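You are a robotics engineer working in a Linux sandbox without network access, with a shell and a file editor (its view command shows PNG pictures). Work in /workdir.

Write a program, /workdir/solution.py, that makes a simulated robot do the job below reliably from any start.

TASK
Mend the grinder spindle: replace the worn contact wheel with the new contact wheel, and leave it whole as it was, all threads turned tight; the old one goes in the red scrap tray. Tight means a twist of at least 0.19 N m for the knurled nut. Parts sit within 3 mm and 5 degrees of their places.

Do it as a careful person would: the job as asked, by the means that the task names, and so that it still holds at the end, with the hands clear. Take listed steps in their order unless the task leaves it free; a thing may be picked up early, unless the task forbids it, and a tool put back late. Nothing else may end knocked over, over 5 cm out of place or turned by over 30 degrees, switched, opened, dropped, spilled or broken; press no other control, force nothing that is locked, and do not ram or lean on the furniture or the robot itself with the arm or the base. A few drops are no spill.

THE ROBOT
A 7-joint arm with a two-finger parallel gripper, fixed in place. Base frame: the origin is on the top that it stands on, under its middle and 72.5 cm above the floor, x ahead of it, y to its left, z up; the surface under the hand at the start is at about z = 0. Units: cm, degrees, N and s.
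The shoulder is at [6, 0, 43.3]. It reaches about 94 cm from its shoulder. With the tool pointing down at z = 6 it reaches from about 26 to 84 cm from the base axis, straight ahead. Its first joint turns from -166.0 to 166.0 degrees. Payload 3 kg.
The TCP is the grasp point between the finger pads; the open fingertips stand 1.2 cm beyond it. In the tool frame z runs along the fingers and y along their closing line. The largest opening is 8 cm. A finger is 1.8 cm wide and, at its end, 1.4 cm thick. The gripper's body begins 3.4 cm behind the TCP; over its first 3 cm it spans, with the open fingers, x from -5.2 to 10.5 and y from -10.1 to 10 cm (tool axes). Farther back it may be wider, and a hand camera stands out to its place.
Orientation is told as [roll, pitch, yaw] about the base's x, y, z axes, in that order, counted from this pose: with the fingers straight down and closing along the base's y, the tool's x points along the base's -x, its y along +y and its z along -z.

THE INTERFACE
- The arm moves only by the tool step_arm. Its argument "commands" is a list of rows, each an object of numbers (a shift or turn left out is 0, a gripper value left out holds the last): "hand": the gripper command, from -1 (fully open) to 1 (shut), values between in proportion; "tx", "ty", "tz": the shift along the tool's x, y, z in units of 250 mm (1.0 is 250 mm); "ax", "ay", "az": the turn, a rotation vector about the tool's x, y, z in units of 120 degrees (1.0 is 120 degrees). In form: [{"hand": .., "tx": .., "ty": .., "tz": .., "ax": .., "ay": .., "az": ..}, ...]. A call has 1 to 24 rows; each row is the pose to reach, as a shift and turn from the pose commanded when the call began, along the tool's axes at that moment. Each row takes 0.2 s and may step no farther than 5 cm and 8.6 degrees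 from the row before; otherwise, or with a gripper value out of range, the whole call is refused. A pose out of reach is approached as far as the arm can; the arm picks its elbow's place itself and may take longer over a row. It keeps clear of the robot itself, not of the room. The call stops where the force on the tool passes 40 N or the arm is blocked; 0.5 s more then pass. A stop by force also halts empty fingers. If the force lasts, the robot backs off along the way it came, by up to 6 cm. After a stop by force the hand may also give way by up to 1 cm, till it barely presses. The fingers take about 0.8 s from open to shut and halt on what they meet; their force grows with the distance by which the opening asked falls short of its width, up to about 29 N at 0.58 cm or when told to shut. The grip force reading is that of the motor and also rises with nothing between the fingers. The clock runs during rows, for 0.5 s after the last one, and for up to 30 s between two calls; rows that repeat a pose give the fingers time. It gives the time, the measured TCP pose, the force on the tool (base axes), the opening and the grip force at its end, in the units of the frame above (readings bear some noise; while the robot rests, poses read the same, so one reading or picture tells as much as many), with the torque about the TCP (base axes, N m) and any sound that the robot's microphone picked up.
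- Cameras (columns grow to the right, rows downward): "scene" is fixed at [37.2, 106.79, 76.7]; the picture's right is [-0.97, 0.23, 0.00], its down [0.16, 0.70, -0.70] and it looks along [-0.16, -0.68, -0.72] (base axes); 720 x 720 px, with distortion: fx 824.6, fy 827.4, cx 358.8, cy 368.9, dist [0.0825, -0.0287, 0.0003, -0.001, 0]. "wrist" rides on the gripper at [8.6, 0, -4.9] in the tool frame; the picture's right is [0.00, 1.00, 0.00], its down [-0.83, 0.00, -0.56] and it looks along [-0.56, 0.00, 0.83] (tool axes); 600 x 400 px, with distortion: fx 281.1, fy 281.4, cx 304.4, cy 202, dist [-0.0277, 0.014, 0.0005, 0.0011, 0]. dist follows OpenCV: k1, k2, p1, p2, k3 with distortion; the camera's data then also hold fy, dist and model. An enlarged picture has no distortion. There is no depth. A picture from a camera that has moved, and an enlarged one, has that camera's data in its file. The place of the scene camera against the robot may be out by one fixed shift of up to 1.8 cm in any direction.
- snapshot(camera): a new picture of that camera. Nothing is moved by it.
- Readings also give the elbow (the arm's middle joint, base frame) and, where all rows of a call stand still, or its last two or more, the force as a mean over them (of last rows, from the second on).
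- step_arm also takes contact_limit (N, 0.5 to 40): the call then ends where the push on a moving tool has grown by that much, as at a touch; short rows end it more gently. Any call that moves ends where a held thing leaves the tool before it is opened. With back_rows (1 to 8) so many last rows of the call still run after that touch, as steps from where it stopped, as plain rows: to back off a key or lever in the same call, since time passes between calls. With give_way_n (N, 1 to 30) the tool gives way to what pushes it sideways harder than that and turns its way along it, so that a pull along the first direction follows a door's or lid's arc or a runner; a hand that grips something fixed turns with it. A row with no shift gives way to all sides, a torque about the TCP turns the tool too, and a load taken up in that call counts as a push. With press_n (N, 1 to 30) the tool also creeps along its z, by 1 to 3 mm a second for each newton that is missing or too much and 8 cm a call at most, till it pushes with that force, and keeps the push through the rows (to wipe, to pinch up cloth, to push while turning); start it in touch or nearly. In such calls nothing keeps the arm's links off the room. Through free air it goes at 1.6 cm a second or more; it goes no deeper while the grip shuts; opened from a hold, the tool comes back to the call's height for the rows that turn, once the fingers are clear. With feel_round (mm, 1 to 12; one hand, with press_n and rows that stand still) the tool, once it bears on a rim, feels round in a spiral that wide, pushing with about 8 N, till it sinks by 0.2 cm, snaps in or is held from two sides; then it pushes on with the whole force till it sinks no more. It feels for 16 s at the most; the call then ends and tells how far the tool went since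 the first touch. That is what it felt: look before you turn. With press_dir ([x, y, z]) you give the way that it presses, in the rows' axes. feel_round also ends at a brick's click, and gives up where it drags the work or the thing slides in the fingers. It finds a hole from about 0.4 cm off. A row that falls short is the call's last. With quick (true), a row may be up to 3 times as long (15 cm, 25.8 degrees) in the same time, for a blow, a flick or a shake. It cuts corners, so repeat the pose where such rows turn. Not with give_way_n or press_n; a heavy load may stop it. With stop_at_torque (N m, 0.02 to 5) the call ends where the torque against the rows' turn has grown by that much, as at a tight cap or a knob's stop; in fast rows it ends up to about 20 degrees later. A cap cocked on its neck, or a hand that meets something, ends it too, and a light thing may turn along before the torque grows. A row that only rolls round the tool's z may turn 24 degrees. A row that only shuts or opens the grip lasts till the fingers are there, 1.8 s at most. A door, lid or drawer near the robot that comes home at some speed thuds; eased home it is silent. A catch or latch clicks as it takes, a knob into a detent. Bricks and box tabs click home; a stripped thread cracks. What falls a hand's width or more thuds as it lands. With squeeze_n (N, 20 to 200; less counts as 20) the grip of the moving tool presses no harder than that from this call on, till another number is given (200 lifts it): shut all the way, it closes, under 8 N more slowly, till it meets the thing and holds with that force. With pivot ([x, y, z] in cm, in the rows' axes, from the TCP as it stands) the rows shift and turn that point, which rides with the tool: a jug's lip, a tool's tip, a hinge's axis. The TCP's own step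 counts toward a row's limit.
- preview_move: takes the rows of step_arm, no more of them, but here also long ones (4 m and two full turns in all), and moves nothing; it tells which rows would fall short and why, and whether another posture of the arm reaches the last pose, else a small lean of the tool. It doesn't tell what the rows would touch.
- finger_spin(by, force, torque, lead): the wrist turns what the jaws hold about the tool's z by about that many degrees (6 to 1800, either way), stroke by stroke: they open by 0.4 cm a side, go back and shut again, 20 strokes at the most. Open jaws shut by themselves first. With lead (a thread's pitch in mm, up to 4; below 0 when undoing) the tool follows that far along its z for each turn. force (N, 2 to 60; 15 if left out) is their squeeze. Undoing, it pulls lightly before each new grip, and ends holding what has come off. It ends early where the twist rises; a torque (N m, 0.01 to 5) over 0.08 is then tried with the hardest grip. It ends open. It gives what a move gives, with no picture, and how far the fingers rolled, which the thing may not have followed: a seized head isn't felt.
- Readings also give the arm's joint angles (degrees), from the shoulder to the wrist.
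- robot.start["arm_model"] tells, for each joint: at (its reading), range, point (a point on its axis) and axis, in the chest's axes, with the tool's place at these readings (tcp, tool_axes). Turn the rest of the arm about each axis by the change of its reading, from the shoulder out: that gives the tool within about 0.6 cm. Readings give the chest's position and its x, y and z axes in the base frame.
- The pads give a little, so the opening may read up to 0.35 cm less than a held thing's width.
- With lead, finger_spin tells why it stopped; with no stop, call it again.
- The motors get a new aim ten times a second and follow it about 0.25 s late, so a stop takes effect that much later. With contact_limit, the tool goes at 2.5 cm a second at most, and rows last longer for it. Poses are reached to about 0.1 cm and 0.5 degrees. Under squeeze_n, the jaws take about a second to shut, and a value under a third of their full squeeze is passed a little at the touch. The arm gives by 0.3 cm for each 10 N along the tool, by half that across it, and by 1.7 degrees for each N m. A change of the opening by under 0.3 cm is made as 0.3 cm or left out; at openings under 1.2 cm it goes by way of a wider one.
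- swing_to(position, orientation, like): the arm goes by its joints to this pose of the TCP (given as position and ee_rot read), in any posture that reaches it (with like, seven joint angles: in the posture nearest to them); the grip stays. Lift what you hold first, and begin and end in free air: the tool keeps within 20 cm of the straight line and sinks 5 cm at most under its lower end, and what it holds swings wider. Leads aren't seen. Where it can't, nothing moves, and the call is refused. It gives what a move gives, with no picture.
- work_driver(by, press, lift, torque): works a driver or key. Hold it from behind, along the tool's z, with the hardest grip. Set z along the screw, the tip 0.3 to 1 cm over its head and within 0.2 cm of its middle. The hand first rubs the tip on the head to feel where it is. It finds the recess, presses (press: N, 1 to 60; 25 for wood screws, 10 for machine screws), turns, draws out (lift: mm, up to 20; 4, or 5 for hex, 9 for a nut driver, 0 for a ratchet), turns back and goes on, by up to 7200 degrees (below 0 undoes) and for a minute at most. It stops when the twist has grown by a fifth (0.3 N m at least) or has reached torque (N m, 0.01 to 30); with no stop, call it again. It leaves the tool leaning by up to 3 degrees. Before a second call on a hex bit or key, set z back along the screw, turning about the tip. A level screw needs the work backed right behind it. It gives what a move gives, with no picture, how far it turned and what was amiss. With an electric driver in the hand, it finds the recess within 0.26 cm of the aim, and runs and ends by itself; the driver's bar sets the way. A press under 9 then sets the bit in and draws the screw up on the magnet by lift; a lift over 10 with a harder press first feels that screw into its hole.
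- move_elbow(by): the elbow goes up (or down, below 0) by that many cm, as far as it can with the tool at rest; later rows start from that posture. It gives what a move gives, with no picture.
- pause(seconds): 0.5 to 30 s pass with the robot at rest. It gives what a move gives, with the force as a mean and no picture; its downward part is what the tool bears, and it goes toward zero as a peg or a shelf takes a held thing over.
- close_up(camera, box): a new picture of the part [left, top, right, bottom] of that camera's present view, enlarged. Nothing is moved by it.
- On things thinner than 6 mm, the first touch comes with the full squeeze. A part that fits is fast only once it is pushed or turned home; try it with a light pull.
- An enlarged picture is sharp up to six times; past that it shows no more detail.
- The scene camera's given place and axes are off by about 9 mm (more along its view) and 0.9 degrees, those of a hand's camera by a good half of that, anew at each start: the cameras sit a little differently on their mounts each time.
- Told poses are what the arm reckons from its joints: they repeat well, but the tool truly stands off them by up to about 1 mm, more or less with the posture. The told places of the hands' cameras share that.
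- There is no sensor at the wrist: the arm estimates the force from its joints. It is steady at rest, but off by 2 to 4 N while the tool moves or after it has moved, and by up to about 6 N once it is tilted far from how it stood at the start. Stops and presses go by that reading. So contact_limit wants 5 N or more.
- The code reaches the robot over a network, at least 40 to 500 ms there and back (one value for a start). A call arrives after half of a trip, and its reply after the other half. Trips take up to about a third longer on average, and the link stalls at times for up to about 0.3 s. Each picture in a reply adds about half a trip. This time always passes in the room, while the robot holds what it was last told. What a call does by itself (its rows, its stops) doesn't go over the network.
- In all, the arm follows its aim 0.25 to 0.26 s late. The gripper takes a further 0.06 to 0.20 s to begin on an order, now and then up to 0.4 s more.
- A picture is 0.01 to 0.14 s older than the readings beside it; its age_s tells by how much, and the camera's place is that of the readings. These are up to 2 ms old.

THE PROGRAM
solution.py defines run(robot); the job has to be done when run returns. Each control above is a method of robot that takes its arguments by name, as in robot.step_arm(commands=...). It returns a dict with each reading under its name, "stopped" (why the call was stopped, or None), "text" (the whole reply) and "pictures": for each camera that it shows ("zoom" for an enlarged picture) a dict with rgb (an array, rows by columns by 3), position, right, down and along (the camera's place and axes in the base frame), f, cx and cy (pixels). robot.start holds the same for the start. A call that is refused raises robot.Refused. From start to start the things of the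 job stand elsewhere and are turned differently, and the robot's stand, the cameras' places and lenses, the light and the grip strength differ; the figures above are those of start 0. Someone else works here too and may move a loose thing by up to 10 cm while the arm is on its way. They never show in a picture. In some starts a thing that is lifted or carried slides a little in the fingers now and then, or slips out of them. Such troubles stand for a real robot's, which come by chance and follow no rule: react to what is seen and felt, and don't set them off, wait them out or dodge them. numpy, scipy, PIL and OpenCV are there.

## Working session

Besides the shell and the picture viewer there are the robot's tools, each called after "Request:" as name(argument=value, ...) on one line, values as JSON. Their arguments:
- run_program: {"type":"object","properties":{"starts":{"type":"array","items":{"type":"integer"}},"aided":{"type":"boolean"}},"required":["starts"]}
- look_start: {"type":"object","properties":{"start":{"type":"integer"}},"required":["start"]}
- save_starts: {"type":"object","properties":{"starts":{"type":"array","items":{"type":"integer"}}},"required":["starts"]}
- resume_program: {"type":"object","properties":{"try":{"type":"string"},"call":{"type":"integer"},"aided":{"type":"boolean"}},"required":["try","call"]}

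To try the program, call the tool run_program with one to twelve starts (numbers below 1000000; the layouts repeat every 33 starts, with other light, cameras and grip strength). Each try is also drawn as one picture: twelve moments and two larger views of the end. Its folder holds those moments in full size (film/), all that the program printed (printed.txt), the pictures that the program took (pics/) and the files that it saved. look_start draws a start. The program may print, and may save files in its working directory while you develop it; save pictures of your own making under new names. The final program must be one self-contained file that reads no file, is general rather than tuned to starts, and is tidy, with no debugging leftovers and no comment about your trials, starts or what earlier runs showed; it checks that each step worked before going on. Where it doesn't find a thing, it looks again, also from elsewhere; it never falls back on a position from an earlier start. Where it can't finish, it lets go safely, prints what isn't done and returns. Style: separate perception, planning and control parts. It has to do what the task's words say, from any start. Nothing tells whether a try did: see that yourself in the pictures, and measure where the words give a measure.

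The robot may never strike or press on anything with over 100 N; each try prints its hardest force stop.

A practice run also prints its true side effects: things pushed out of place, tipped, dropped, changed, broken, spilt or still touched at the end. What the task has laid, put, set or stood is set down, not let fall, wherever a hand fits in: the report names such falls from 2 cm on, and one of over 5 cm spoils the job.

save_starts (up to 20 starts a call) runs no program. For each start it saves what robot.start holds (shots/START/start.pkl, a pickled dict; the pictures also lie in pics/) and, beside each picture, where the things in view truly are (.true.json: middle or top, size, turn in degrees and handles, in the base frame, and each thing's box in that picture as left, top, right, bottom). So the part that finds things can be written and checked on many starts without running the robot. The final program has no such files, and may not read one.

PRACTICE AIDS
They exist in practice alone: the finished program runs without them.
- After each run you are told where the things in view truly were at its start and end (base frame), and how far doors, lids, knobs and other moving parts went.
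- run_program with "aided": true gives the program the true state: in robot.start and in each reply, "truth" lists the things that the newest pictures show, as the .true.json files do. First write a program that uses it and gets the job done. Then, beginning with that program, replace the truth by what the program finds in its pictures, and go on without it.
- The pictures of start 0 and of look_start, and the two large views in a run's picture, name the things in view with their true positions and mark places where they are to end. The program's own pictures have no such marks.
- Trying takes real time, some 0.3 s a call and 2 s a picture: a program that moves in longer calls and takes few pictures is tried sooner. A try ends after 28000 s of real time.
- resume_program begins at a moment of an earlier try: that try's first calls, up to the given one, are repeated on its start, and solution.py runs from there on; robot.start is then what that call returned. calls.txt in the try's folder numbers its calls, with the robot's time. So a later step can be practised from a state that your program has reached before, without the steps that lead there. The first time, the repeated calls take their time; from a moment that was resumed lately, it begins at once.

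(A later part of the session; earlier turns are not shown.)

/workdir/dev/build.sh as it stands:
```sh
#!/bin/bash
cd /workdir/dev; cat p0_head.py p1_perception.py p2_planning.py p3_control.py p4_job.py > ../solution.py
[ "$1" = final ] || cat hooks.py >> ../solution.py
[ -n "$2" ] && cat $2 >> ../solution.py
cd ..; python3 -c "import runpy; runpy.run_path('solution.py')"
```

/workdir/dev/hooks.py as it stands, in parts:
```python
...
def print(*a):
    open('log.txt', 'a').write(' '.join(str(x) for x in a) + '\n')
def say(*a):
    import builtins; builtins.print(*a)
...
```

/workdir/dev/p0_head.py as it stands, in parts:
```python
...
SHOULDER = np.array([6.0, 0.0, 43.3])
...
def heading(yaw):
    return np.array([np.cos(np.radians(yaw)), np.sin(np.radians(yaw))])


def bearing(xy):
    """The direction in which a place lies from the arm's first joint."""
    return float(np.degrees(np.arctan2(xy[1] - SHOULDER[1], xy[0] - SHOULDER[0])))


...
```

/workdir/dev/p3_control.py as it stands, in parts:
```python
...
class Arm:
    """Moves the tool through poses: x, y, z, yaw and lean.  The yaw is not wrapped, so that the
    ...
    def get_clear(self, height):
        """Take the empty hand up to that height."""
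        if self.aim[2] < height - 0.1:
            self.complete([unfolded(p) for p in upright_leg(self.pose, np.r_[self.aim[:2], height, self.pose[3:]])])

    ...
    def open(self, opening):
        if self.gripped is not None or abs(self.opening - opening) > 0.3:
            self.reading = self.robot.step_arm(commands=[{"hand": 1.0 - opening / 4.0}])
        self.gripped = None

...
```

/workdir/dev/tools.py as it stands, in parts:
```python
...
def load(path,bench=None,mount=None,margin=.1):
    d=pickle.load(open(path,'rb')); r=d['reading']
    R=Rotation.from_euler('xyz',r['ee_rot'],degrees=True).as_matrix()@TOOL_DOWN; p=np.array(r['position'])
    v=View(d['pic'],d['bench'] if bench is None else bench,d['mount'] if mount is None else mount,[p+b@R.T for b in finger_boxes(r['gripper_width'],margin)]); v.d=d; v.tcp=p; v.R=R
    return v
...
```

```bash
cd /workdir && for s in 2 20; do echo == $s; sed -n '/remove_nut/,$p' runs/039_start$s/log.txt | cut -c1-220 | head -60; done; echo == 7;  sed -n '/remove_nut/,$p' runs/039_start7/log.txt | cut -c1-200 | head -90
```

```text
== 2
--- remove_nut at call 37
  51.9 height_on_spindle(knurled nut) -> 9.95 @[ 39.72 -23.84  17.84] w4.59 q0.99 v13 TRUE [39.7, -23.9] z10.1 tilt 0
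   [finger_spin 270.3 [39.8, -23.8, 13.07] F[0.7, -1.8, -3.5] w4.06 roll -180.0 it has come off its thread and is still held ]
 287.9 is_bare([49.72 -7.82],4.60) -> True @[49.71 -7.8   4.09] w4.03 q0.99 v14
 287.9 held_pose(knurled nut) -> ([ 0.06  0.04 -1.49],0.13) @[49.71 -7.8   4.09] w4.03 q1.00 v15 TRUE [49.8, -7.9] z2.7 tilt 0
 296.0 set_down(knurled nut,0.00) -> [49.79 -7.79] @[49.71 -7.87 17.81] w6.44 q1.00 v15
 296.0 park(knurled nut) -> [49.79 -7.79] @[49.71 -7.87 17.81] w6.44 q1.00 v15
 316.8 look_round(knurled nut,[49.79 -7.79  0.  ]) -> (.,.,.) @[49.79 -7.82 17.8 ] w7.99 q1.00 v19
   loose [49.79 -7.79  0.8 ] 3 [49.84 -7.85 -0.12 -0.   -0.  ] q 0.80 tilt 0
 316.8 locate(knurled nut) -> [49.84 -7.85 -0.12 -0.   -0.  ] @[49.79 -7.82 17.8 ] w7.99 q0.80 v19 TRUE [49.9, -7.9] z0.0 tilt 0
   odd 0 [ 49.83  -7.85   1.68 -25.15  45.  ] turn -15 width 4.2 reach 2.8 lean -30.0
 336.9 grasp_loose(knurled nut,[49.83 -7.85 -1.09]) -> None @[49.88 -7.84  1.69] w4.09 q0.80 v19
 344.3 is_bare([49.72 -7.82],4.60) -> True @[49.72 -7.84  5.49] w4.09 q0.80 v20
 344.3 held_pose(knurled nut) -> ([ 0.   0.  -1.3],90.00) @[49.72 -7.84  5.49] w4.09 q0.80 v20 TRUE [50.4, -8.6] z2.8 tilt 75
   [touch [49.75, -7.9, 2.37] F[-0.3, 0.0, -0.3] ]
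 353.5 set_down(knurled nut,0.00) -> [49.75 -7.9 ] @[49.79 -7.86 17.83] w5.41 q0.80 v20
 353.5 park(knurled nut) -> [49.75 -7.9 ] @[49.79 -7.86 17.83] w5.41 q0.80 v20
 381.4 look_round(knurled nut,[48.75 -7.9   0.  ]) -> (.,.,.) @[48.73 -7.81 17.82] w7.99 q0.80 v24
   loose [48.75 -7.9   0.8 ] 3 [49.76 -9.28  1.9  -1.24 -0.96] q 0.94 tilt 90
 381.4 locate(knurled nut) -> [49.76 -9.28  1.9  -1.24 -0.96] @[48.73 -7.81 17.82] w7.99 q0.94 v24 TRUE [49.3, -8.7] z-0.5 tilt 90
   odd 0 [ 49.21  -8.57   1.9  -56.21   0.  ] turn -45 width 4.2 reach 2.3 lean -30.0
 398.3 grasp_loose(knurled nut,[49.21 -8.57 -0.38]) -> None @[49.26 -8.52  1.94] w4.09 q0.94 v24
 404.0 is_bare([49.72 -7.82],4.60) -> True @[49.71 -7.86  4.96] w4.09 q0.94 v25
 404.0 held_pose(knurled nut) -> ([ 0.   0.  -1.3],90.00) @[49.71 -7.86  4.96] w4.09 q0.94 v25 TRUE [49.8, -7.9] z2.6 tilt 120
   [touch [49.66, -7.86, 1.95] F[0.7, -0.6, -0.2] ]
 413.1 set_down(knurled nut,0.00) -> [49.66 -7.86] @[49.69 -7.83 17.85] w5.38 q0.94 v25
 413.1 park(knurled nut) -> [49.66 -7.86] @[49.69 -7.83 17.85] w5.38 q0.94 v25
   [step_arm 417.6 [49.69, -7.83, 33.9] F[-1.1, -1.0, -1.8] w7.99 roll None  ['out of reach, approached as far as the arm can: row 2 (row 2: joint 5, 6 at its end (1 is at the shoulder); short by 0.1 cm and 4.0 degrees)'
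 417.6 look_round(knurled nut,[ 42.16 -21.36   5.9 ]) -> () @[49.69 -7.83 33.9 ] w7.99 q0.94 v26
 417.6 look_round(knurled nut,[ 40.16 -19.36   5.9 ]) -> () @[49.69 -7.83 33.9 ] w7.99 q0.94 v26
 417.6 look_round(knurled nut,[ 35.16 -23.86   5.9 ]) -> () @[49.69 -7.83 33.9 ] w7.99 q0.94 v26
   [step_arm 420.4 [49.58, -7.72, 33.65] F[-0.7, -0.3, -0.4] w7.99 roll None  ['out of reach, approached as far as the arm can: row 2 (row 2: joint 5, 6 at its end (1 is at the shoulder); short by 0.6 cm and 8.0 degrees)
 420.4 look_round(knurled nut,[ 34.16 -28.86   0.  ]) -> () @[49.58 -7.72 33.65] w7.99 q0.94 v27
 420.4 look_round(knurled nut,[64.16 -1.36  0.  ]) -> () @[49.58 -7.72 33.65] w7.99 q0.94 v27
 420.4 look_round(knurled nut,[ 44.16 -23.36   5.9 ]) -> () @[49.58 -7.72 33.65] w7.99 q0.94 v27
   [step_arm 424.2 [49.45, -7.73, 33.86] F[0.5, 0.1, -0.5] w7.99 roll None  ['out of reach, approached as far as the arm can: row 1 (row 1: joint 5, 6 at its end (1 is at the shoulder); short by 1.0 cm and 4.0 degrees)']
 424.2 look_round(knurled nut,[ 40.16 -28.36   5.9 ]) -> () @[49.45 -7.73 33.86] w7.99 q0.94 v28
 424.2 look_round(knurled nut,[ 44.16 -28.86   0.  ]) -> () @[49.45 -7.73 33.86] w7.99 q0.94 v28
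 424.2 look_round(knurled nut,[ 38.16 -21.86   8.6 ]) -> () @[49.45 -7.73 33.86] w7.99 q0.94 v28
   [step_arm 429.3 [49.45, -7.79, 33.9] F[-0.3, 0.6, -0.6] w7.99 roll None  ['out of reach, approached as far as the arm can: row 1 (row 1: joint 5, 6 at its end (1 is at the shoulder); short by 0.7 cm and 4.0 degrees)']
 429.3 look_round(knurled nut,[ 37.66 -25.86   5.9 ]) -> () @[49.45 -7.79 33.9 ] w7.99 q0.94 v29
 429.3 look_round(knurled nut,[66.16 -3.36  0.  ]) -> () @[49.45 -7.79 33.9 ] w7.99 q0.94 v29
 429.3 look_round(knurled nut,[68.16 -5.36  0.  ]) -> () @[49.45 -7.79 33.9 ] w7.99 q0.94 v29
   [step_arm 432.1 [49.13, -7.75, 33.74] F[-0.8, 0.9, -0.1] w7.99 roll None  ['out of reach, approached as far as the arm can: row 2 (row 2: joint 5, 6 at its end (1 is at the shoulder); short by 0.8 cm and 9.0 degrees)'
 432.1 look_round(knurled nut,[62.16  0.64  0.  ]) -> () @[49.13 -7.75 33.74] w7.99 q0.94 v30
 432.1 look_round(knurled nut,[ 40.66 -25.86   8.6 ]) -> () @[49.13 -7.75 33.74] w7.99 q0.94 v30
 432.1 look_round(knurled nut,[ 39.66 -33.86   0.  ]) -> () @[49.13 -7.75 33.74] w7.99 q0.94 v30
 432.1 locate(knurled nut) !! the knurled nut is nowhere to be seen
== 20
--- remove_nut at call 40
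  63.8 height_on_spindle(knurled nut) -> 10.07 @[45.08 16.17 17.79] w4.61 q0.99 v13 TRUE [45.0, 16.2] z10.1 tilt 0
   [finger_spin 287.9 [45.01, 16.12, 12.84] F[-0.5, 1.4, -5.4] w4.05 roll -180.0 it has come off its thread and is still held ]
 307.1 is_bare([39.07 34.2 ],4.60) -> True @[39.04 34.22  4.06] w4.04 q0.99 v14
 307.1 held_pose(knurled nut) -> ([ 0.   -0.03 -1.19],0.41) @[39.04 34.22  4.06] w4.04 q0.94 v15 TRUE [39.0, 34.2] z2.8 tilt 0
 316.2 set_down(knurled nut,0.00) -> [39.07 34.24] @[39.   34.21 17.77] w6.44 q0.94 v15
 316.2 park(knurled nut) -> [39.07 34.24] @[39.   34.21 17.77] w6.44 q0.94 v15
 342.6 look_round(knurled nut,[39.07 34.24  0.  ]) -> (.,.,.) @[39.12 34.24 17.81] w8.0 q0.94 v19
   loose [39.07 34.24  0.8 ] 3 [39.16 34.18 -0.05  0.   -0.01] q 0.86 tilt 0
 342.6 locate(knurled nut) -> [39.16 34.18 -0.05  0.   -0.01] @[39.12 34.24 17.81] w8.0 q0.86 v19 TRUE [39.1, 34.2] z0.0 tilt 0
   odd 0 [ 39.15  34.18   1.68  25.88 -30.  ] turn -20 width 4.2 reach 2.7 lean 40.0
   [step_arm 354.3 [39.16, 34.21, 8.83] F[-1.1, -1.8, -2.7] w5.4 roll None  ['out of reach, approached as far as the arm can: row 6 (row 6: joint 6 at its end (1 is at the shoulder); short by 1.1 cm and 0.0 degrees)']]
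 354.3 grasp_loose(knurled nut,[39.15 34.18 -1.05]) !! the arm did not get there (out of reach)
== 7
--- remove_nut at call 38
  63.0 height_on_spindle(knurled nut) -> 10.02 @[ 11.13 -35.05  17.8 ] w4.61 q0.97 v13 TRUE [11.2, -35.0] z10.1 tilt 0
   [finger_spin 271.6 [11.2, -34.99, 12.94] F[-0.7, -2.9, -3.0] w4.06 roll -540.0 it has come off its thread and is still held ]
 291.5 is_bare([ 29.16 -33.05],4.60) -> True @[ 29.14 -33.01   4.1 ] w4.03 q0.97 v14
 291.5 held_pose(knurled nut) -> ([-0.02 -0.02 -1.22],0.64) @[ 29.14 -33.01   4.1 ] w4.03 q0.91 v15 TRUE [29.2, -33.0] z2.8 tilt 1
 300.9 set_down(knurled nut,0.00) -> [ 29.1  -33.04] @[ 29.13 -32.95  17.85] w6.44 q0.91 v15
 300.9 park(knurled nut) -> [ 29.1  -33.04] @[ 29.13 -32.95  17.85] w6.44 q0.91 v15
 326.7 look_round(knurled nut,[ 29.1  -33.04   0.  ]) -> (.,.,.) @[ 29.1  -32.99  17.8 ] w8.0 q0.91 v19
   loose [ 29.1  -33.04   0.8 ] 3 [ 29.07 -33.03   1.54  -3.14  -0.  ] q 0.84 tilt 180
 326.7 locate(knurled nut) -> [ 29.07 -33.03   1.54  -3.14  -0.  ] @[ 29.1  -32.99  17.8 ] w8.0 q0.84 v19 TRUE [29.1, -33.0] z0.0 tilt 0
   odd 0 [  29.07  -33.03    1.68 -100.07  -30.  ] turn -45 width 4.2 reach 2.7 lean 45.0
 343.9 grasp_loose(knurled nut,[ 29.07 -33.03  -1.05]) -> None @[ 29.15 -32.98   1.72] w4.18 q0.84 v19
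 356.4 is_bare([ 29.16 -33.05],4.60) -> True @[ 29.23 -33.1    5.41] w4.18 q0.84 v20
 356.4 held_pose(knurled nut) -> ([ 0.   0.  -1.3],90.00) @[ 29.23 -33.1    5.41] w4.18 q0.84 v20 TRUE [28.4, -32.7] z2.1 tilt 75
   [touch [29.13, -33.1, 2.48] F[-1.8, -3.7, -3.3] ]
 366.6 set_down(knurled nut,0.00) -> [ 29.13 -33.1 ] @[ 29.13 -33.1   17.78] w5.37 q0.84 v20
 366.6 park(knurled nut) -> [ 29.13 -33.1 ] @[ 29.13 -33.1   17.78] w5.37 q0.84 v20
 389.4 look_round(knurled nut,[ 28.13 -32.6    0.  ]) -> (.,.,.) @[ 28.15 -32.63  17.83] w7.97 q0.84 v24
   loose [ 28.13 -32.6    0.8 ] 3 [ 28.01 -32.63   1.99   0.67   1.42] q 0.95 tilt 90
 389.4 locate(knurled nut) -> [ 28.01 -32.63   1.99   0.67   1.42] @[ 28.15 -32.63  17.83] w7.97 q0.95 v24 TRUE [28.7, -32.9] z-0.8 tilt 90
   odd 0 [ 28.82 -33.02   1.99 -25.35 -15.  ] turn 30 width 4.2 reach 2.3 lean 45.0
 404.8 grasp_loose(knurled nut,[ 28.82 -33.02  -0.29]) -> None @[ 28.81 -33.06   1.94] w4.15 q0.95 v24
 414.5 is_bare([ 29.16 -33.05],4.60) -> True @[ 29.1  -33.06   4.96] w4.15 q0.95 v25
 414.5 held_pose(knurled nut) -> ([ 0.   0.  -1.3],90.00) @[ 29.1  -33.06   4.96] w4.15 q0.95 v25 TRUE [29.2, -33.1] z3.0 tilt 150
   [touch [29.16, -33.08, 1.55] F[-2.1, -0.8, -0.8] ]
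 425.4 set_down(knurled nut,0.00) -> [ 29.16 -33.08] @[ 29.15 -33.09  17.81] w5.37 q0.95 v25
 425.4 park(knurled nut) -> [ 29.16 -33.08] @[ 29.15 -33.09  17.81] w5.37 q0.95 v25
 454.4 look_round(knurled nut,[ 29.16 -33.08   0.  ]) -> (.,.,.) @[ 29.18 -33.13  17.8 ] w7.95 q0.95 v29
   loose [ 29.16 -33.08   0.8 ] 3 [ 29.34 -33.24   1.55  -3.14   0.  ] q 0.84 tilt 180
 454.4 locate(knurled nut) -> [ 29.34 -33.24   1.55  -3.14   0.  ] @[ 29.18 -33.13  17.8 ] w7.95 q0.84 v29 TRUE [29.3, -33.2] z0.0 tilt 180
--- install_nut at call 159
 466.1 measure(knurled nut,[ 29.34 -33.24]) -> [ 29.33 -33.25] @[ 29.38 -33.28   6.47] w7.95 q0.98 v30 TRUE [29.3, -33.2] z0.0 tilt 180
 477.7 grasp_loose(knurled nut,[ 29.33 -33.25   0.  ]) -> None @[ 29.42 -33.31   1.41] w4.18 q0.98 v30
 489.6 held_pose(knurled nut) -> ([-0.03  0.11 -1.38],0.57) @[ 11.17 -35.1   15.31] w4.18 q0.98 v31 TRUE [11.2, -34.9] z13.9 tilt 179
 498.5 put_on(knurled nut) -> None @[ 11.2 -35.2  12.3] w4.18 q0.98 v31
 836.4 height_on_spindle(knurled nut) -> 10.01 @[ 11.18 -35.07  17.76] w6.35 q0.99 v32 TRUE [11.1, -35.0] z10.0 tilt 180
   [finger_spin 852.2 [11.17, -34.99, 11.85] F[-1.7, -1.0, -2.6] w4.15 roll -240.0 it has come off its thread and is still held ]
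 870.4 is_bare([ 29.16 -33.05],4.60) -> True @[ 29.16 -33.03   4.07] w4.15 q0.99 v33
 870.4 held_pose(knurled nut) -> ([-0.06  0.04 -1.18],-0.18) @[ 29.16 -33.03   4.07] w4.15 q0.92 v34 TRUE [29.1, -32.9] z2.9 tilt 180
 879.9 set_down(knurled nut,0.00) -> [ 29.1 -33. ] @[ 29.16 -33.04  17.77] w6.44 q0.92 v34
 879.9 park(knurled nut) -> [ 29.1 -33. ] @[ 29.16 -33.04  17.77] w6.44 q0.92 v34
 905.7 look_round(knurled nut,[ 29.1 -33.    0. ]) -> (.,.,.) @[ 29.12 -33.04  17.86] w8.0 q0.92 v38
   loose [ 29.1 -33.    0.8] 3 [ 29.11 -32.97   1.52  -3.14  -0.  ] q 0.85 tilt 180
 905.7 locate(knurled nut) -> [ 29.11 -32.97   1.52  -3.14  -0.  ] @[ 29.12 -33.04  17.86] w8.0 q0.85 v38 TRUE [29.1, -32.9] z0.1 tilt 180
   odd 0 [ 29.11 -32.98   1.68 -74.98  45.  ] turn -20 width 4.2 reach 2.7 lean -30.0
 922.4 grasp_loose(knurled nut,[ 29.11 -32.98  -1.06]) -> None @[ 29.1  -32.99   1.71] w4.09 q0.85 v38
 929.9 is_bare([ 29.16 -33.05],4.60) -> True @[ 29.21 -33.06   5.46] w4.09 q0.85 v39
 929.9 held_pose(knurled nut) -> ([ 0.   0.  -1.3],90.00) @[ 29.21 -33.06   5.46] w4.09 q0.85 v39 TRUE [29.0, -33.8] z2.1 tilt 105
   [touch [29.13, -33.02, 2.46] F[-1.9, -3.0, -2.2] ]
 940.2 set_down(knurled nut,0.00) -> [ 29.13 -33.02] @[ 29.2  -33.04  17.77] w5.37 q0.85 v39
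 940.2 park(knurled nut) -> [ 29.13 -33.02] @[ 29.2  -33.04  17.77] w5.37 q0.85 v39
 966.3 look_round(knurled nut,[ 21.63 -20.02   2.5 ]) -> (.,.,.) @[ 25.69 -25.21  17.84] w7.97 q0.85 v43
   loose [ 21.63 -20.02   3.3 ] 3 [ 21.47 -21.03   1.92  -1.14  -0.1 ] q 0.13 tilt 65
 996.1 look_round(knurled nut,[ 29.63 -32.52   0.  ]) -> (.,.,.) @[ 29.63 -32.51  17.81] w7.97 q0.26 v46
   loose [ 29.63 -32.52   0.8 ] 3 [ 29.22 -34.23   2.1   -1.51   0.43] q 0.94 tilt 90
 996.1 locate(knurled nut) -> [ 29.22 -34.23   2.1   -1.51   0.43] @[ 29.63 -32.51  17.81] w7.97 q0.94 v46 TRUE [29.4, -33.4] z-0.8 tilt 90
   odd 0 [ 29.47 -33.36   2.1   75.13   0.  ] turn 130 width 4.2 reach 2.3 lean 45.0
1012.5 grasp_loose(knurled nut,[ 29.47 -33.36  -0.19]) -> None @[ 29.47 -33.38   2.09] w4.12 q0.94 v46
1021.7 is_bare([ 29.16 -33.05],4.60) -> True @[ 29.15 -33.08   5.02] w4.12 q0.94 v47
1021.7 held_pose(knurled nut) -> ([ 0.   0.  -1.3],90.00) @[ 29.15 -33.08   5.02] w4.12 q0.94 v47 TRUE [29.1, -33.0] z2.4 tilt 45
   [touch [29.08, -33.13, 2.0] F[-3.0, -1.5, -0.9] ]
1032.0 set_down(knurled nut,0.00) -> [ 29.08 -33.13] @[ 29.16 -33.09  17.81] w5.42 q0.94 v47
1032.0 park(knurled nut) -> [ 29.08 -33.13] @[ 29.16 -33.09  17.81] w5.42 q0.94 v47
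1061.2 look_round(knurled nut,[ 30.08 -33.63   0.  ]) -> (.,.,.) @[ 30.1  -33.74  17.86] w8.0 q0.94 v51
   loose [ 30.08 -33.63   0.8 ] 3 [ 30.33 -33.65  -0.01   0.     0.  ] q 0.86 tilt 0
1061.2 locate(knurled nut) -> [ 30.33 -33.65  -0.01   0.     0.  ] @[ 30.1  -33.74  17.86] w8.0 q0.86 v51 TRUE [30.3, -33.6] z0.0 tilt 0
knurled nut: it did not take its thread that way up
1098.3 look_round(knurled nut,[ 30.33 -33.65   0.  ]) -> (.,.,.) @[ 30.36 -33.61  17.8 ] w8.0 q0.86 v55
   loose [ 30.33 -33.65   0.8 ] 3 [ 30.32 -33.66  -0.05  -0.     0.01] q 0.84 tilt 0
1098.3 locate(knurled nut) -> [ 30.32 -33.66  -0.05  -0.     0.01] @[ 30.36 -33.61  17.8 ] w8.0 q0.84 v55 TRUE [30.3, -33.6] z0.0 tilt 0
1098.3 recover(knurled nut) -> None @[ 30.36 -33.61  17.8 ] w8.0 q0.84 v55
1117.1 measure(knurled nut,[ 30.32 -33.66]) -> [ 30.31 -33.67] @[ 30.35 -33.69   6.46] w8.0 q0.98 v57 TRUE [30.3, -33.6] z0.0 tilt 0
1125.7 grasp_loose(knurled nut,[ 30.31 -33.67   0.  ]) -> None @[ 30.33 -33.68   1.33] w4.06 q0.98 v57
1134.6 held_pose(knurled nut) -> ([-0.    0.03 -1.32],-0.20) @[ 11.19 -35.    15.28] w4.06 q0.99 v58 TRUE [11.2, -34.9] z13.9 tilt 0
   [touch [11.19, -35.1, 12.45] F[-1.4, -4.9, -4.0] ]
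1140.3 put_on(knurled nut) -> None @[ 11.19 -35.1   12.45] w4.06 q0.99 v58
   [finger_spin 1306.9 [11.17, -35.05, 11.3] F[-0.2, 1.0, -0.6] w6.15 roll 185.0 the twist at the wrist rose to the torque asked for ]
   [finger_spin 1320.6 [11.17, -35.05, 11.27] F[-0.8, 0.1, -0.2] w6.18 roll 1.0 the twist at the wrist rose to the torque asked for ]
1325.5 height_on_spindle(knurled nut) -> 10.06 @[ 11.16 -35.03  17.82] w6.18 q0.99 v59 TRUE [11.2, -35.0] z10.1 tilt 0
--- install_cap at call 384
1341.6 measure(thread cap,[ 25.15 -41.01]) -> [ 25.15 -41.06] @[ 25.13 -40.98   5.61] w7.97 q0.98 v61 TRUE [25.2, -41.0] z0.0 tilt 0
1352.7 grasp_loose(thread cap,[ 25.15 -41.06   0.  ]) -> None @[ 25.2  -41.01   1.37] w2.32 q0.98 v61
1361.9 held_pose(thread cap) -> ([-0.    0.04 -1.35],0.92) @[ 11.17 -35.09  15.27] w2.32 q0.88 v62 TRUE [11.2, -35.0] z13.9 tilt 1
   [touch [11.19, -35.06, 13.42] F[-2.2, 2.8, -0.9] ['heard: snap']]
1367.4 put_on(thread cap) -> None @[ 11.19 -35.06  13.42] w2.32 q0.88 v62
1374.2 height_on_spindle(thread cap) -> 12.08 @[ 11.19 -35.    17.81] w4.61 q0.97 v63 TRUE [11.2, -35.0] z12.1 tilt 0
```

```bash
cd /workdir && python3 - <<'EOF'
import pickle,glob
for run in ('039_start2','039_start20','039_start7','039_start14'):
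    print(run)
    for f in sorted(glob.glob(f'runs/{run}/v*.pkl'))[11:34]:
        d=pickle.load(open(f,'rb')); r=d['reading']; print(f[-8:], r['position'], r['ee_rot'], r['joint angles'], r['elbow'])
EOF
python3 - <<'EOF'
import pickle
s=pickle.load(open('/workdir/shots/0/start.pkl','rb')); print(s['arm_model'])
EOF
```

```text
039_start2
v012.pkl [53.7, -17.8, 4.09] [-0.2, -0.1, -20.7] [-25.1, 42.3, 2.8, 127.7, -11.6, 10.2, 9.1] [31.0, -11.19, 61.11]
v013.pkl [39.72, -23.84, 17.84] [-0.1, -0.1, -35.2] [-40.6, 10.1, 4.7, 153.4, -3.4, 16.5, 2.5] [16.8, -8.4, 73.0]
v014.pkl [49.71, -7.8, 4.09] [0.2, 0.0, -0.4] [-9.2, 38.5, 0.1, 139.6, 5.3, 1.9, -14.0] [31.79, -4.22, 62.91]
v015.pkl [49.71, -7.8, 4.09] [0.2, 0.0, -0.4] [-9.2, 38.5, 0.1, 139.6, 5.3, 1.9, -14.0] [31.79, -4.22, 62.91]
v016.pkl [49.89, -7.9, 33.95] [0.0, 30.2, -10.5] [-6.3, 7.2, -4.0, 121.1, 0.6, 81.9, -0.2] [18.01, -1.9, 73.59]
v017.pkl [49.77, -7.77, 17.81] [0.0, -0.1, -90.3] [-10.1, 13.4, 0.0, 147.6, -0.2, 19.0, 80.4] [21.1, -2.71, 72.1]
v018.pkl [49.74, -7.78, 17.8] [0.1, 0.0, 9.8] [-27.9, 14.0, 15.7, 147.4, -11.2, 19.3, -11.9] [20.61, -5.21, 72.02]
v019.pkl [49.79, -7.82, 17.8] [0.3, -0.2, 110.0] [-49.4, 17.2, 34.6, 146.2, -26.6, 22.0, -101.0] [19.9, -9.02, 71.49]
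v020.pkl [49.72, -7.84, 5.49] [0.1, -29.7, -50.0] [28.3, 49.4, -21.4, 145.8, 23.5, -28.0, 43.5] [33.0, 11.1, 58.1]
v021.pkl [49.91, -8.04, 34.0] [-0.1, 30.0, -10.3] [105.1, -17.7, -112.1, 120.8, -13.1, 83.4, 11.9] [16.71, -10.09, 72.5]
v022.pkl [48.75, -7.88, 17.78] [0.3, 0.0, -90.3] [55.8, 27.2, -57.9, 145.6, 52.5, 29.2, 42.7] [22.1, 11.21, 69.39]
v023.pkl [48.73, -7.97, 17.76] [-0.1, 0.2, 9.3] [37.4, 18.0, -42.0, 147.6, 32.8, 22.3, -43.4] [21.8, 5.12, 71.49]
v024.pkl [48.73, -7.81, 17.82] [0.1, 0.1, 110.0] [16.4, 13.7, -23.5, 149.0, 16.4, 19.1, -132.2] [21.2, 1.0, 72.2]
v025.pkl [49.71, -7.86, 4.96] [0.1, -30.0, -50.2] [56.0, 62.8, -39.9, 127.0, 138.6, 7.5, -52.8] [27.7, 22.69, 52.11]
v026.pkl [49.69, -7.83, 33.9] [-0.2, -24.4, -46.3] [51.2, 10.7, -53.0, 124.6, 163.4, -32.9, -121.0] [17.89, 4.2, 73.4]
v027.pkl [49.58, -7.72, 33.65] [0.5, -23.3, -44.7] [47.9, 9.6, -50.3, 125.0, 164.6, -32.3, -124.4] [17.7, 3.48, 73.6]
v028.pkl [49.45, -7.73, 33.86] [0.5, -23.3, -44.8] [48.3, 9.0, -50.5, 125.2, 163.9, -32.6, -123.8] [17.5, 3.3, 73.7]
v029.pkl [49.45, -7.79, 33.9] [0.0, -23.4, -44.6] [48.4, 9.3, -50.5, 125.0, 163.6, -33.0, -123.5] [17.6, 3.49, 73.61]
v030.pkl [49.13, -7.75, 33.74] [0.7, -22.4, -43.4] [46.4, 8.2, -49.1, 125.6, 164.8, -32.5, -126.5] [17.3, 2.81, 73.79]
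039_start20
v012.pkl [47.15, 32.22, 4.19] [0.1, 0.2, 37.9] [32.7, 43.1, 3.6, 125.0, -11.3, 12.4, 8.5] [29.0, 15.31, 60.71]
v013.pkl [45.08, 16.17, 17.79] [0.3, -0.1, 22.4] [17.3, 11.2, 4.6, 151.6, -2.0, 17.2, 1.4] [19.4, 4.89, 72.72]
v014.pkl [39.04, 34.22, 4.06] [0.0, 0.0, 45.8] [40.5, 40.3, 2.6, 133.6, -15.5, 6.4, 12.1] [26.1, 17.71, 62.11]
v015.pkl [39.04, 34.22, 4.06] [0.0, 0.0, 45.8] [40.5, 40.3, 2.6, 133.6, -15.5, 6.4, 12.1] [26.1, 17.71, 62.11]
v016.pkl [39.0, 34.28, 33.96] [-0.2, 29.8, 45.8] [30.9, 12.1, 16.0, 114.9, -2.7, 83.2, 2.7] [17.22, 9.32, 72.5]
v017.pkl [39.08, 34.28, 17.76] [0.1, -0.2, -33.9] [30.5, 17.4, 13.8, 141.5, -11.5, 21.8, 88.3] [19.7, 10.41, 71.1]
v018.pkl [39.09, 34.28, 17.78] [0.2, 0.0, 65.9] [10.9, 20.4, 31.4, 140.5, -25.6, 24.2, -1.6] [22.51, 7.51, 70.51]
v019.pkl [39.12, 34.24, 17.81] [0.1, 0.2, 166.1] [-8.6, 27.6, 49.0, 138.6, -44.6, 30.1, -88.7] [26.09, 3.29, 68.81]
039_start7
v012.pkl [25.16, -41.03, 4.13] [0.1, -0.3, -65.0] [-64.5, 38.9, 0.0, 138.3, 2.7, 2.6, -2.2] [17.29, -23.69, 62.72]
v013.pkl [11.13, -35.05, 17.8] [0.2, 0.0, -81.3] [-69.3, 4.0, -11.3, 163.7, 4.8, 12.4, -3.9] [8.1, -10.2, 74.32]
v014.pkl [29.14, -33.01, 4.1] [-0.5, 0.0, -55.2] [-52.2, 37.0, 0.4, 146.2, 13.7, -3.2, -10.4] [21.68, -20.22, 63.6]
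v015.pkl [29.14, -33.01, 4.1] [-0.5, 0.0, -55.2] [-52.2, 37.0, 0.4, 146.2, 13.7, -3.2, -10.4] [21.68, -20.22, 63.6]
v016.pkl [29.2, -32.85, 34.03] [-0.4, 29.9, -55.0] [-39.2, 0.1, -15.5, 130.2, -0.2, 79.6, 0.3] [10.82, -6.81, 74.9]
v017.pkl [29.16, -33.04, 17.81] [-0.1, 0.3, -134.9] [-48.2, 9.1, -5.9, 154.9, 4.4, 16.2, 76.7] [14.08, -10.39, 73.21]
v018.pkl [29.11, -33.03, 17.82] [0.0, 0.0, -35.1] [-66.2, 9.2, 9.9, 155.1, -5.7, 16.0, -15.8] [12.6, -11.4, 73.21]
v019.pkl [29.1, -32.99, 17.8] [0.0, -0.3, 65.0] [-84.8, 10.3, 26.4, 154.7, -15.1, 16.8, -109.3] [10.8, -12.61, 73.09]
v020.pkl [29.23, -33.1, 5.41] [0.3, 45.2, -24.8] [-57.6, 44.8, 8.5, 117.5, -25.5, 64.1, -3.4] [22.01, -22.98, 60.0]
v021.pkl [29.11, -33.19, 33.97] [0.2, 30.0, -55.0] [-59.8, 0.5, 4.6, 129.8, 0.1, 79.7, -0.2] [10.89, -6.99, 74.79]
v022.pkl [28.09, -32.6, 17.81] [-0.1, 0.0, -136.0] [-71.0, 8.4, 13.5, 156.6, -7.2, 15.5, 85.3] [11.9, -11.22, 73.39]
v023.pkl [28.12, -32.63, 17.82] [-0.1, -0.2, -35.9] [-92.1, 9.9, 31.8, 156.3, -19.5, 15.9, -5.9] [9.9, -12.51, 73.19]
v024.pkl [28.15, -32.63, 17.83] [0.0, -0.1, 64.1] [-111.6, 13.9, 48.5, 155.0, -33.5, 18.8, -95.9] [7.03, -14.2, 72.69]
v025.pkl [29.1, -33.06, 4.96] [0.1, 45.1, -25.0] [-23.3, 48.4, -23.2, 118.5, 3.0, 58.9, -23.5] [31.1, -14.29, 58.61]
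v026.pkl [29.24, -33.22, 34.02] [-0.4, 30.3, -55.6] [-18.3, 1.0, -36.7, 129.3, 0.4, 80.1, 0.1] [11.29, -6.89, 74.81]
v027.pkl [29.1, -33.07, 17.77] [-0.2, 0.3, -135.3] [-31.3, 10.0, -21.0, 154.7, 13.4, 16.6, 70.4] [15.63, -9.28, 73.1]
v028.pkl [29.12, -33.08, 17.83] [0.2, 0.0, -35.1] [-47.5, 9.1, -6.6, 155.0, 4.3, 16.0, -23.1] [14.11, -10.31, 73.2]
v029.pkl [29.18, -33.13, 17.8] [-0.3, 0.1, 65.2] [-63.2, 9.3, 7.2, 155.1, -4.1, 15.4, -117.3] [12.89, -11.28, 73.19]
v030.pkl [29.38, -33.28, 6.47] [-0.1, 0.1, -54.6] [-50.6, 32.4, -0.4, 147.4, 17.7, 0.3, -14.1] [21.09, -18.51, 65.61]
v031.pkl [11.17, -35.1, 15.31] [0.0, 0.2, -81.7] [-64.0, 10.4, -13.3, 162.2, 16.9, 8.2, -12.2] [10.3, -13.02, 72.89]
v032.pkl [11.18, -35.07, 17.76] [0.3, -0.4, -81.3] [-29.1, 6.6, -46.7, 163.1, 23.1, 13.0, -16.8] [11.1, -9.69, 74.11]
v033.pkl [29.16, -33.03, 4.07] [0.0, -0.1, -55.0] [-51.0, 37.3, 2.1, 144.9, 29.4, -2.6, -23.7] [22.4, -19.8, 63.39]
v034.pkl [29.16, -33.03, 4.07] [0.0, -0.1, -55.0] [-51.0, 37.3, 2.1, 144.9, 29.4, -2.6, -23.7] [22.4, -19.8, 63.39]
039_start14
v012.pkl [41.52, 38.02, 4.18] [-0.3, -0.2, 47.0] [51.8, 43.0, -3.2, 125.6, 9.6, 11.5, -6.9] [23.4, 21.39, 60.79]
v013.pkl [41.57, 22.04, 17.81] [-0.1, 0.1, 31.7] [47.4, 11.1, -13.9, 152.2, 8.4, 17.4, -6.0] [16.91, 8.9, 72.78]
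v014.pkl [31.53, 38.0, 4.11] [0.0, 0.0, 66.3] [47.4, 39.5, 3.6, 136.0, -27.0, 5.1, 10.7] [23.5, 19.81, 62.41]
v015.pkl [31.53, 38.0, 4.11] [0.0, 0.0, 66.3] [47.4, 39.5, 3.6, 136.0, -27.0, 5.1, 10.7] [23.5, 19.81, 62.41]
v016.pkl [31.44, 37.86, 34.07] [0.0, 29.7, 56.1] [29.3, 9.5, 27.7, 119.2, -3.6, 82.2, 3.2] [14.9, 9.4, 73.31]
v017.pkl [31.5, 37.99, 17.81] [0.0, -0.2, -24.2] [28.3, 16.6, 24.6, 144.5, -19.7, 21.4, 94.6] [18.68, 10.69, 71.39]
v018.pkl [31.43, 37.94, 17.78] [0.0, -0.2, 76.1] [7.8, 21.4, 42.7, 143.4, -36.1, 24.6, 5.8] [22.29, 7.9, 70.5]
v019.pkl [31.47, 37.93, 17.77] [-0.2, 0.1, 175.9] [-9.3, 31.5, 58.1, 141.2, -54.5, 33.0, -81.7] [27.11, 3.68, 68.02]
v020.pkl [31.55, 38.06, 5.43] [-0.2, -30.0, 16.1] [111.0, 58.6, -45.0, 143.8, -21.0, -25.5, 91.0] [0.69, 30.09, 54.79]
v021.pkl [31.51, 38.07, 33.97] [-0.1, 29.9, 55.9] [163.2, -43.7, -96.1, 116.5, -32.7, 93.0, 29.6] [29.89, 1.4, 65.5]
v022.pkl [31.0, 38.06, 17.83] [-0.2, 0.2, 76.7] [157.9, -51.6, -108.2, 139.0, -73.5, 51.2, 28.0] [33.4, -2.7, 60.9]
v023.pkl [30.98, 38.14, 17.87] [0.3, 0.0, 176.7] [155.1, -60.0, -104.9, 138.4, -78.7, 58.8, -70.5] [35.1, -4.79, 57.32]
v024.pkl [31.45, 37.98, 4.98] [0.0, -25.1, 86.0] [152.2, -79.5, -126.9, 133.5, -125.9, 34.1, 34.0] [37.41, -9.12, 44.2]
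v025.pkl [31.45, 37.99, 34.03] [0.1, 30.0, 56.2] [163.1, -43.9, -95.8, 116.5, -32.8, 93.3, 29.5] [29.89, 1.3, 65.48]
v026.pkl [31.43, 37.5, 17.77] [0.2, 0.1, 75.9] [156.3, -52.3, -107.9, 139.3, -73.8, 51.5, 27.9] [33.49, -3.48, 60.62]
v027.pkl [31.47, 37.53, 17.78] [0.0, 0.0, 176.1] [153.6, -60.4, -104.8, 138.9, -79.4, 58.9, -70.5] [35.12, -5.49, 57.11]
v028.pkl [53.57, 29.56, 33.99] [-0.1, 30.0, 31.8] [161.5, -48.5, -112.0, 91.4, -34.0, 100.0, 24.9] [32.79, -0.9, 61.89]
v029.pkl [31.49, 37.65, 6.47] [0.1, 0.2, 65.8] [163.9, -69.0, -121.2, 131.6, -93.5, 53.3, 44.8] [37.8, -1.8, 50.7]
v030.pkl [41.51, 21.96, 15.26] [0.1, -0.4, 31.9] [125.9, -62.7, -107.2, 144.2, -86.6, 57.9, 53.2] [29.5, -19.0, 55.61]
v031.pkl [41.56, 21.98, 17.84] [-0.1, -0.1, 31.8] [125.1, -55.8, -104.0, 145.3, -79.2, 54.8, 50.9] [28.2, -17.71, 59.41]
v032.pkl [31.53, 38.01, 4.05] [0.1, 0.2, 66.3] [159.4, -82.2, -118.5, 129.4, -102.4, 63.2, 43.4] [38.38, -4.38, 43.71]
v033.pkl [31.53, 38.01, 4.05] [0.1, 0.2, 66.3] [159.4, -82.2, -118.5, 129.4, -102.4, 63.2, 43.4] [38.38, -4.38, 43.71]
v034.pkl [31.63, 38.15, 34.04] [0.0, 29.9, 56.4] [163.1, -62.9, -88.1, 114.2, -45.3, 104.0, 40.0] [35.19, -0.31, 57.99]
{'at': [19.11, -20.07, 1.47, 141.14, 0.56, 58.91, 20.17], 'range': [[-164.0, 164.0], [-99.0, 99.0], [-164.0, 164.0], [6.0, 174.0], [-164.0, 164.0], [-33.0, 179.0], [-209.0, 119.0]], 'point': [[6.0, 0.0, 0.0], [6.0, 0.0, 0.0], [-4.25, -3.55, 29.68], [3.0, -0.81, 32.51], [37.84, 12.08, 19.76], [37.84, 12.08, 19.76], [46.1, 15.12, 9.06]], 'axis': [[0.0, 0.0, 1.0], [-0.3273, 0.9449, 0.0], [-0.3243, -0.1123, 0.9393], [-0.35, 0.9367, -0.0088], [0.8039, 0.2955, -0.5162], [-0.3453, 0.9385, -0.0004], [0.0004, -0.0003, -1.0]], 'slides': [False, False, False, False, False, False, False], 'tcp': [46.11, 15.12, -0.94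], 'tool_axes': [[-1.0, -0.0005, -0.0004], [-0.0005, 1.0, -0.0003], [0.0004, -0.0003, -1.0]]}
```

```bash
cd /workdir && tail -5 runs/039_start2/calls.txt | cut -c1-150; grep -n "^ *2[0-9][0-9]" runs/039_start14/calls.txt | sed -n '1,3p' | cut -c1-120; grep -- "---" runs/039_start14/log.txt
cat > dev/x_swing.py <<'EOF'
def run(robot):
    r = robot.pause(seconds=0.5); robot.start.update({k: v for k, v in r.items() if k != 'pictures'})
    arm = Arm(robot)
    say(arm.reading['joint angles'], arm.pose)
    arm.get_clear(40.0)
    say(arm.reading['joint angles'], arm.pose)
    b = bearing(arm.aim)
    pos = [*map(float, SHOULDER[:2] + 45 * heading(b)), 40.0]
    try:
        r = robot.swing_to(position=pos, orientation=[0.0, 30.0, b], like=[b, 0, 0, 120, 0, 85, 0])
        say(r['text'])
    except robot.Refused as e:
        say('refused', e)
EOF
dev/build.sh dev x_swing.py
```

```text
203 433.4 s preview_move
204 433.6 s preview_move
205 433.8 s preview_move
206 433.9 s preview_move
207 435.5 s step_arm
200:200 758.6 s step_arm
201:201 759.5 s step_arm
202:202 760.2 s step_arm
--- remove_cap at call 26
--- remove_nut at call 47
--- install_nut at call 160
--- install_cap at call 399
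```

Request:
resume_program(try="039_start2", call=206)

```text
start 2: the program crashed; ended at 436 s after 2 calls; force stops 0; side effects: none; picture: runs/040_start2/film.png
truly, at the start (base frame, cm): new contact wheel middle [31.1, -6.3, 2.0], turned 107.0 degrees; clamp flange middle [39.7, -23.9, 8.0], turned 135.0 degrees; spacer sleeve middle [39.7, -23.9, 9.3], turned 135.0 degrees; knurled nut middle [39.7, -23.9, 10.9], turned 135.0 degrees; thread cap middle [39.7, -23.9, 13.1], turned 135.0 degrees; worn contact wheel middle [39.7, -23.9, 5.4], turned 135.0 degrees; red scrap tray top [58.8, -47.2, 0.4], turned 135.0 degrees; leaflet middle [13.0, -41.4, 13.3], turned 122.0 degrees
truly, at the end (base frame, cm): new contact wheel middle [31.1, -6.3, 2.0], turned 107.0 degrees; clamp flange middle [39.7, -23.9, 8.0], turned 135.0 degrees; spacer sleeve middle [39.7, -23.9, 9.3], turned 135.0 degrees; knurled nut middle [48.4, -6.9, 0.8], turned -21.0 degrees; thread cap middle [53.7, -17.9, 1.0], turned 149.0 degrees; worn contact wheel middle [39.7, -23.9, 5.4], turned 135.0 degrees; red scrap tray top [58.8, -47.2, 0.4], turned 135.0 degrees
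[46.4, 8.2, -49.1, 125.6, 164.8, -32.6, -126.5] [ 49.13  -7.78  33.73 -43.27 -22.4 ]
Traceback (most recent call last):
  File "solution.py", line 1517, in run
    arm.get_clear(40.0)
    ~~~~~~~~~~~~~^^^^^^
  File "solution.py", line 866, in get_clear
    self.complete([unfolded(p) for p in upright_leg(self.pose, np.r_[self.aim[:2], height, self.pose[3:]])])
    ~~~~~~~~~~~~~^^^^^^^^^^^^^^^^^^^^^^^^^^^^^^^^^^^^^^^^^^^^^^^^^^^^^^^^^^^^^^^^^^^^^^^^^^^^^^^^^^^^^^^^^^^
  File "solution.py", line 824, in complete
    raise Setback(f"the arm did not get there ({self.reading['stopped'] or 'out of reach'})")
<run_path>.Setback: the arm did not get there (out of reach)
```

Request:
resume_program(try="039_start14", call=160)

```text
start 14: the program ran to its end; ended at 406 s after 3 calls; force stops 0; side effects: none; picture: runs/041_start14/film.png
truly, at the start (base frame, cm): new contact wheel middle [22.0, 13.3, 2.0], turned -163.0 degrees; clamp flange middle [41.6, 22.1, 8.0], turned -135.0 degrees; spacer sleeve middle [41.6, 22.1, 9.3], turned -135.0 degrees; knurled nut middle [41.6, 22.1, 10.9], turned -135.0 degrees; thread cap middle [41.6, 22.1, 13.1], turned -135.0 degrees; worn contact wheel middle [41.6, 22.1, 5.4], turned -135.0 degrees; red scrap tray top [64.9, 41.2, 0.4], turned -135.0 degrees
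truly, at the end (base frame, cm): new contact wheel middle [22.0, 13.3, 2.0], turned -163.0 degrees; clamp flange middle [41.6, 22.1, 8.0], turned -135.0 degrees; spacer sleeve middle [41.6, 22.1, 9.3], turned -135.0 degrees; knurled nut middle [31.5, 37.8, 0.8], turned 40.0 degrees; thread cap middle [41.6, 38.2, 1.0], turned -120.0 degrees; worn contact wheel middle [41.6, 22.1, 5.4], turned -135.0 degrees; red scrap tray top [64.9, 41.2, 0.4], turned -135.0 degrees
[153.6, -60.4, -104.8, 138.9, -79.3, 58.8, -70.4] [ 31.47  37.5   17.76 176.     0.  ]
[139.5, -57.2, -70.5, 134.4, -53.5, 79.8, -79.7] [ 31.47  37.5   40.   176.     0.  ]
clock: 406.4
position: [31.25, 37.23, 39.95]
ee_rot: [-0.2, 29.9, 55.6]
contact_force: [3.1, 1.1, 1.5]
wrist_torque: [-0.2, 0.22, 0.06]
gripper_width: 7.96
grip_force: 0.1
joint angles: [62.6, 3.7, -6.8, 116.2, 0.3, 89.9, -0.1]
elbow: [11.59, 8.6, 74.31]
chest position: [0.02, -0.02, 43.3]
chest axes: [[1.0, 0.0, 0.0], [0.0, 1.0, 0.0], [0.0, 0.0, 1.0]]
```

```bash
cd /workdir && sed -i 's/    arm.get_clear(40.0)/    arm.move([*arm.aim[:2], 40.0])/' dev/x_swing.py && dev/build.sh dev x_swing.py
```

```text
(no output)
```

Request:
resume_program(try="039_start2", call=206)

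```text
start 2: the program ran to its end; ended at 441 s after 3 calls; force stops 0; side effects: none; picture: runs/042_start2/film.png
truly, at the start (base frame, cm): new contact wheel middle [31.1, -6.3, 2.0], turned 107.0 degrees; clamp flange middle [39.7, -23.9, 8.0], turned 135.0 degrees; spacer sleeve middle [39.7, -23.9, 9.3], turned 135.0 degrees; knurled nut middle [39.7, -23.9, 10.9], turned 135.0 degrees; thread cap middle [39.7, -23.9, 13.1], turned 135.0 degrees; worn contact wheel middle [39.7, -23.9, 5.4], turned 135.0 degrees; red scrap tray top [58.8, -47.2, 0.4], turned 135.0 degrees; leaflet middle [13.0, -41.4, 13.3], turned 122.0 degrees
truly, at the end (base frame, cm): new contact wheel middle [31.1, -6.3, 2.0], turned 107.0 degrees; clamp flange middle [39.7, -23.9, 8.0], turned 135.0 degrees; spacer sleeve middle [39.7, -23.9, 9.3], turned 135.0 degrees; knurled nut middle [48.4, -6.9, 0.8], turned -21.0 degrees; thread cap middle [53.7, -17.9, 1.0], turned 149.0 degrees; worn contact wheel middle [39.7, -23.9, 5.4], turned 135.0 degrees; red scrap tray top [58.8, -47.2, 0.4], turned 135.0 degrees
[46.4, 8.2, -49.1, 125.6, 164.8, -32.6, -126.5] [ 49.13  -7.78  33.73 -43.27 -22.4 ]
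[47.4, 7.2, -49.6, 125.9, 162.9, -32.8, -124.7] [ 49.08  -7.84  34.22 -43.19 -22.9 ]
clock: 441.0
position: [50.26, -8.09, 40.02]
ee_rot: [-0.2, 29.9, -10.3]
contact_force: [-0.2, -0.5, -2.9]
wrist_torque: [0.03, 0.22, -0.09]
gripper_width: 7.99
grip_force: 0.1
joint angles: [-5.3, 3.7, -5.1, 116.1, 0.1, 90.0, -0.2]
elbow: [16.09, -1.71, 74.29]
chest position: [0.01, -0.01, 43.3]
chest axes: [[1.0, 0.0, 0.0], [0.0, 1.0, 0.0], [0.0, 0.0, 1.0]]
```

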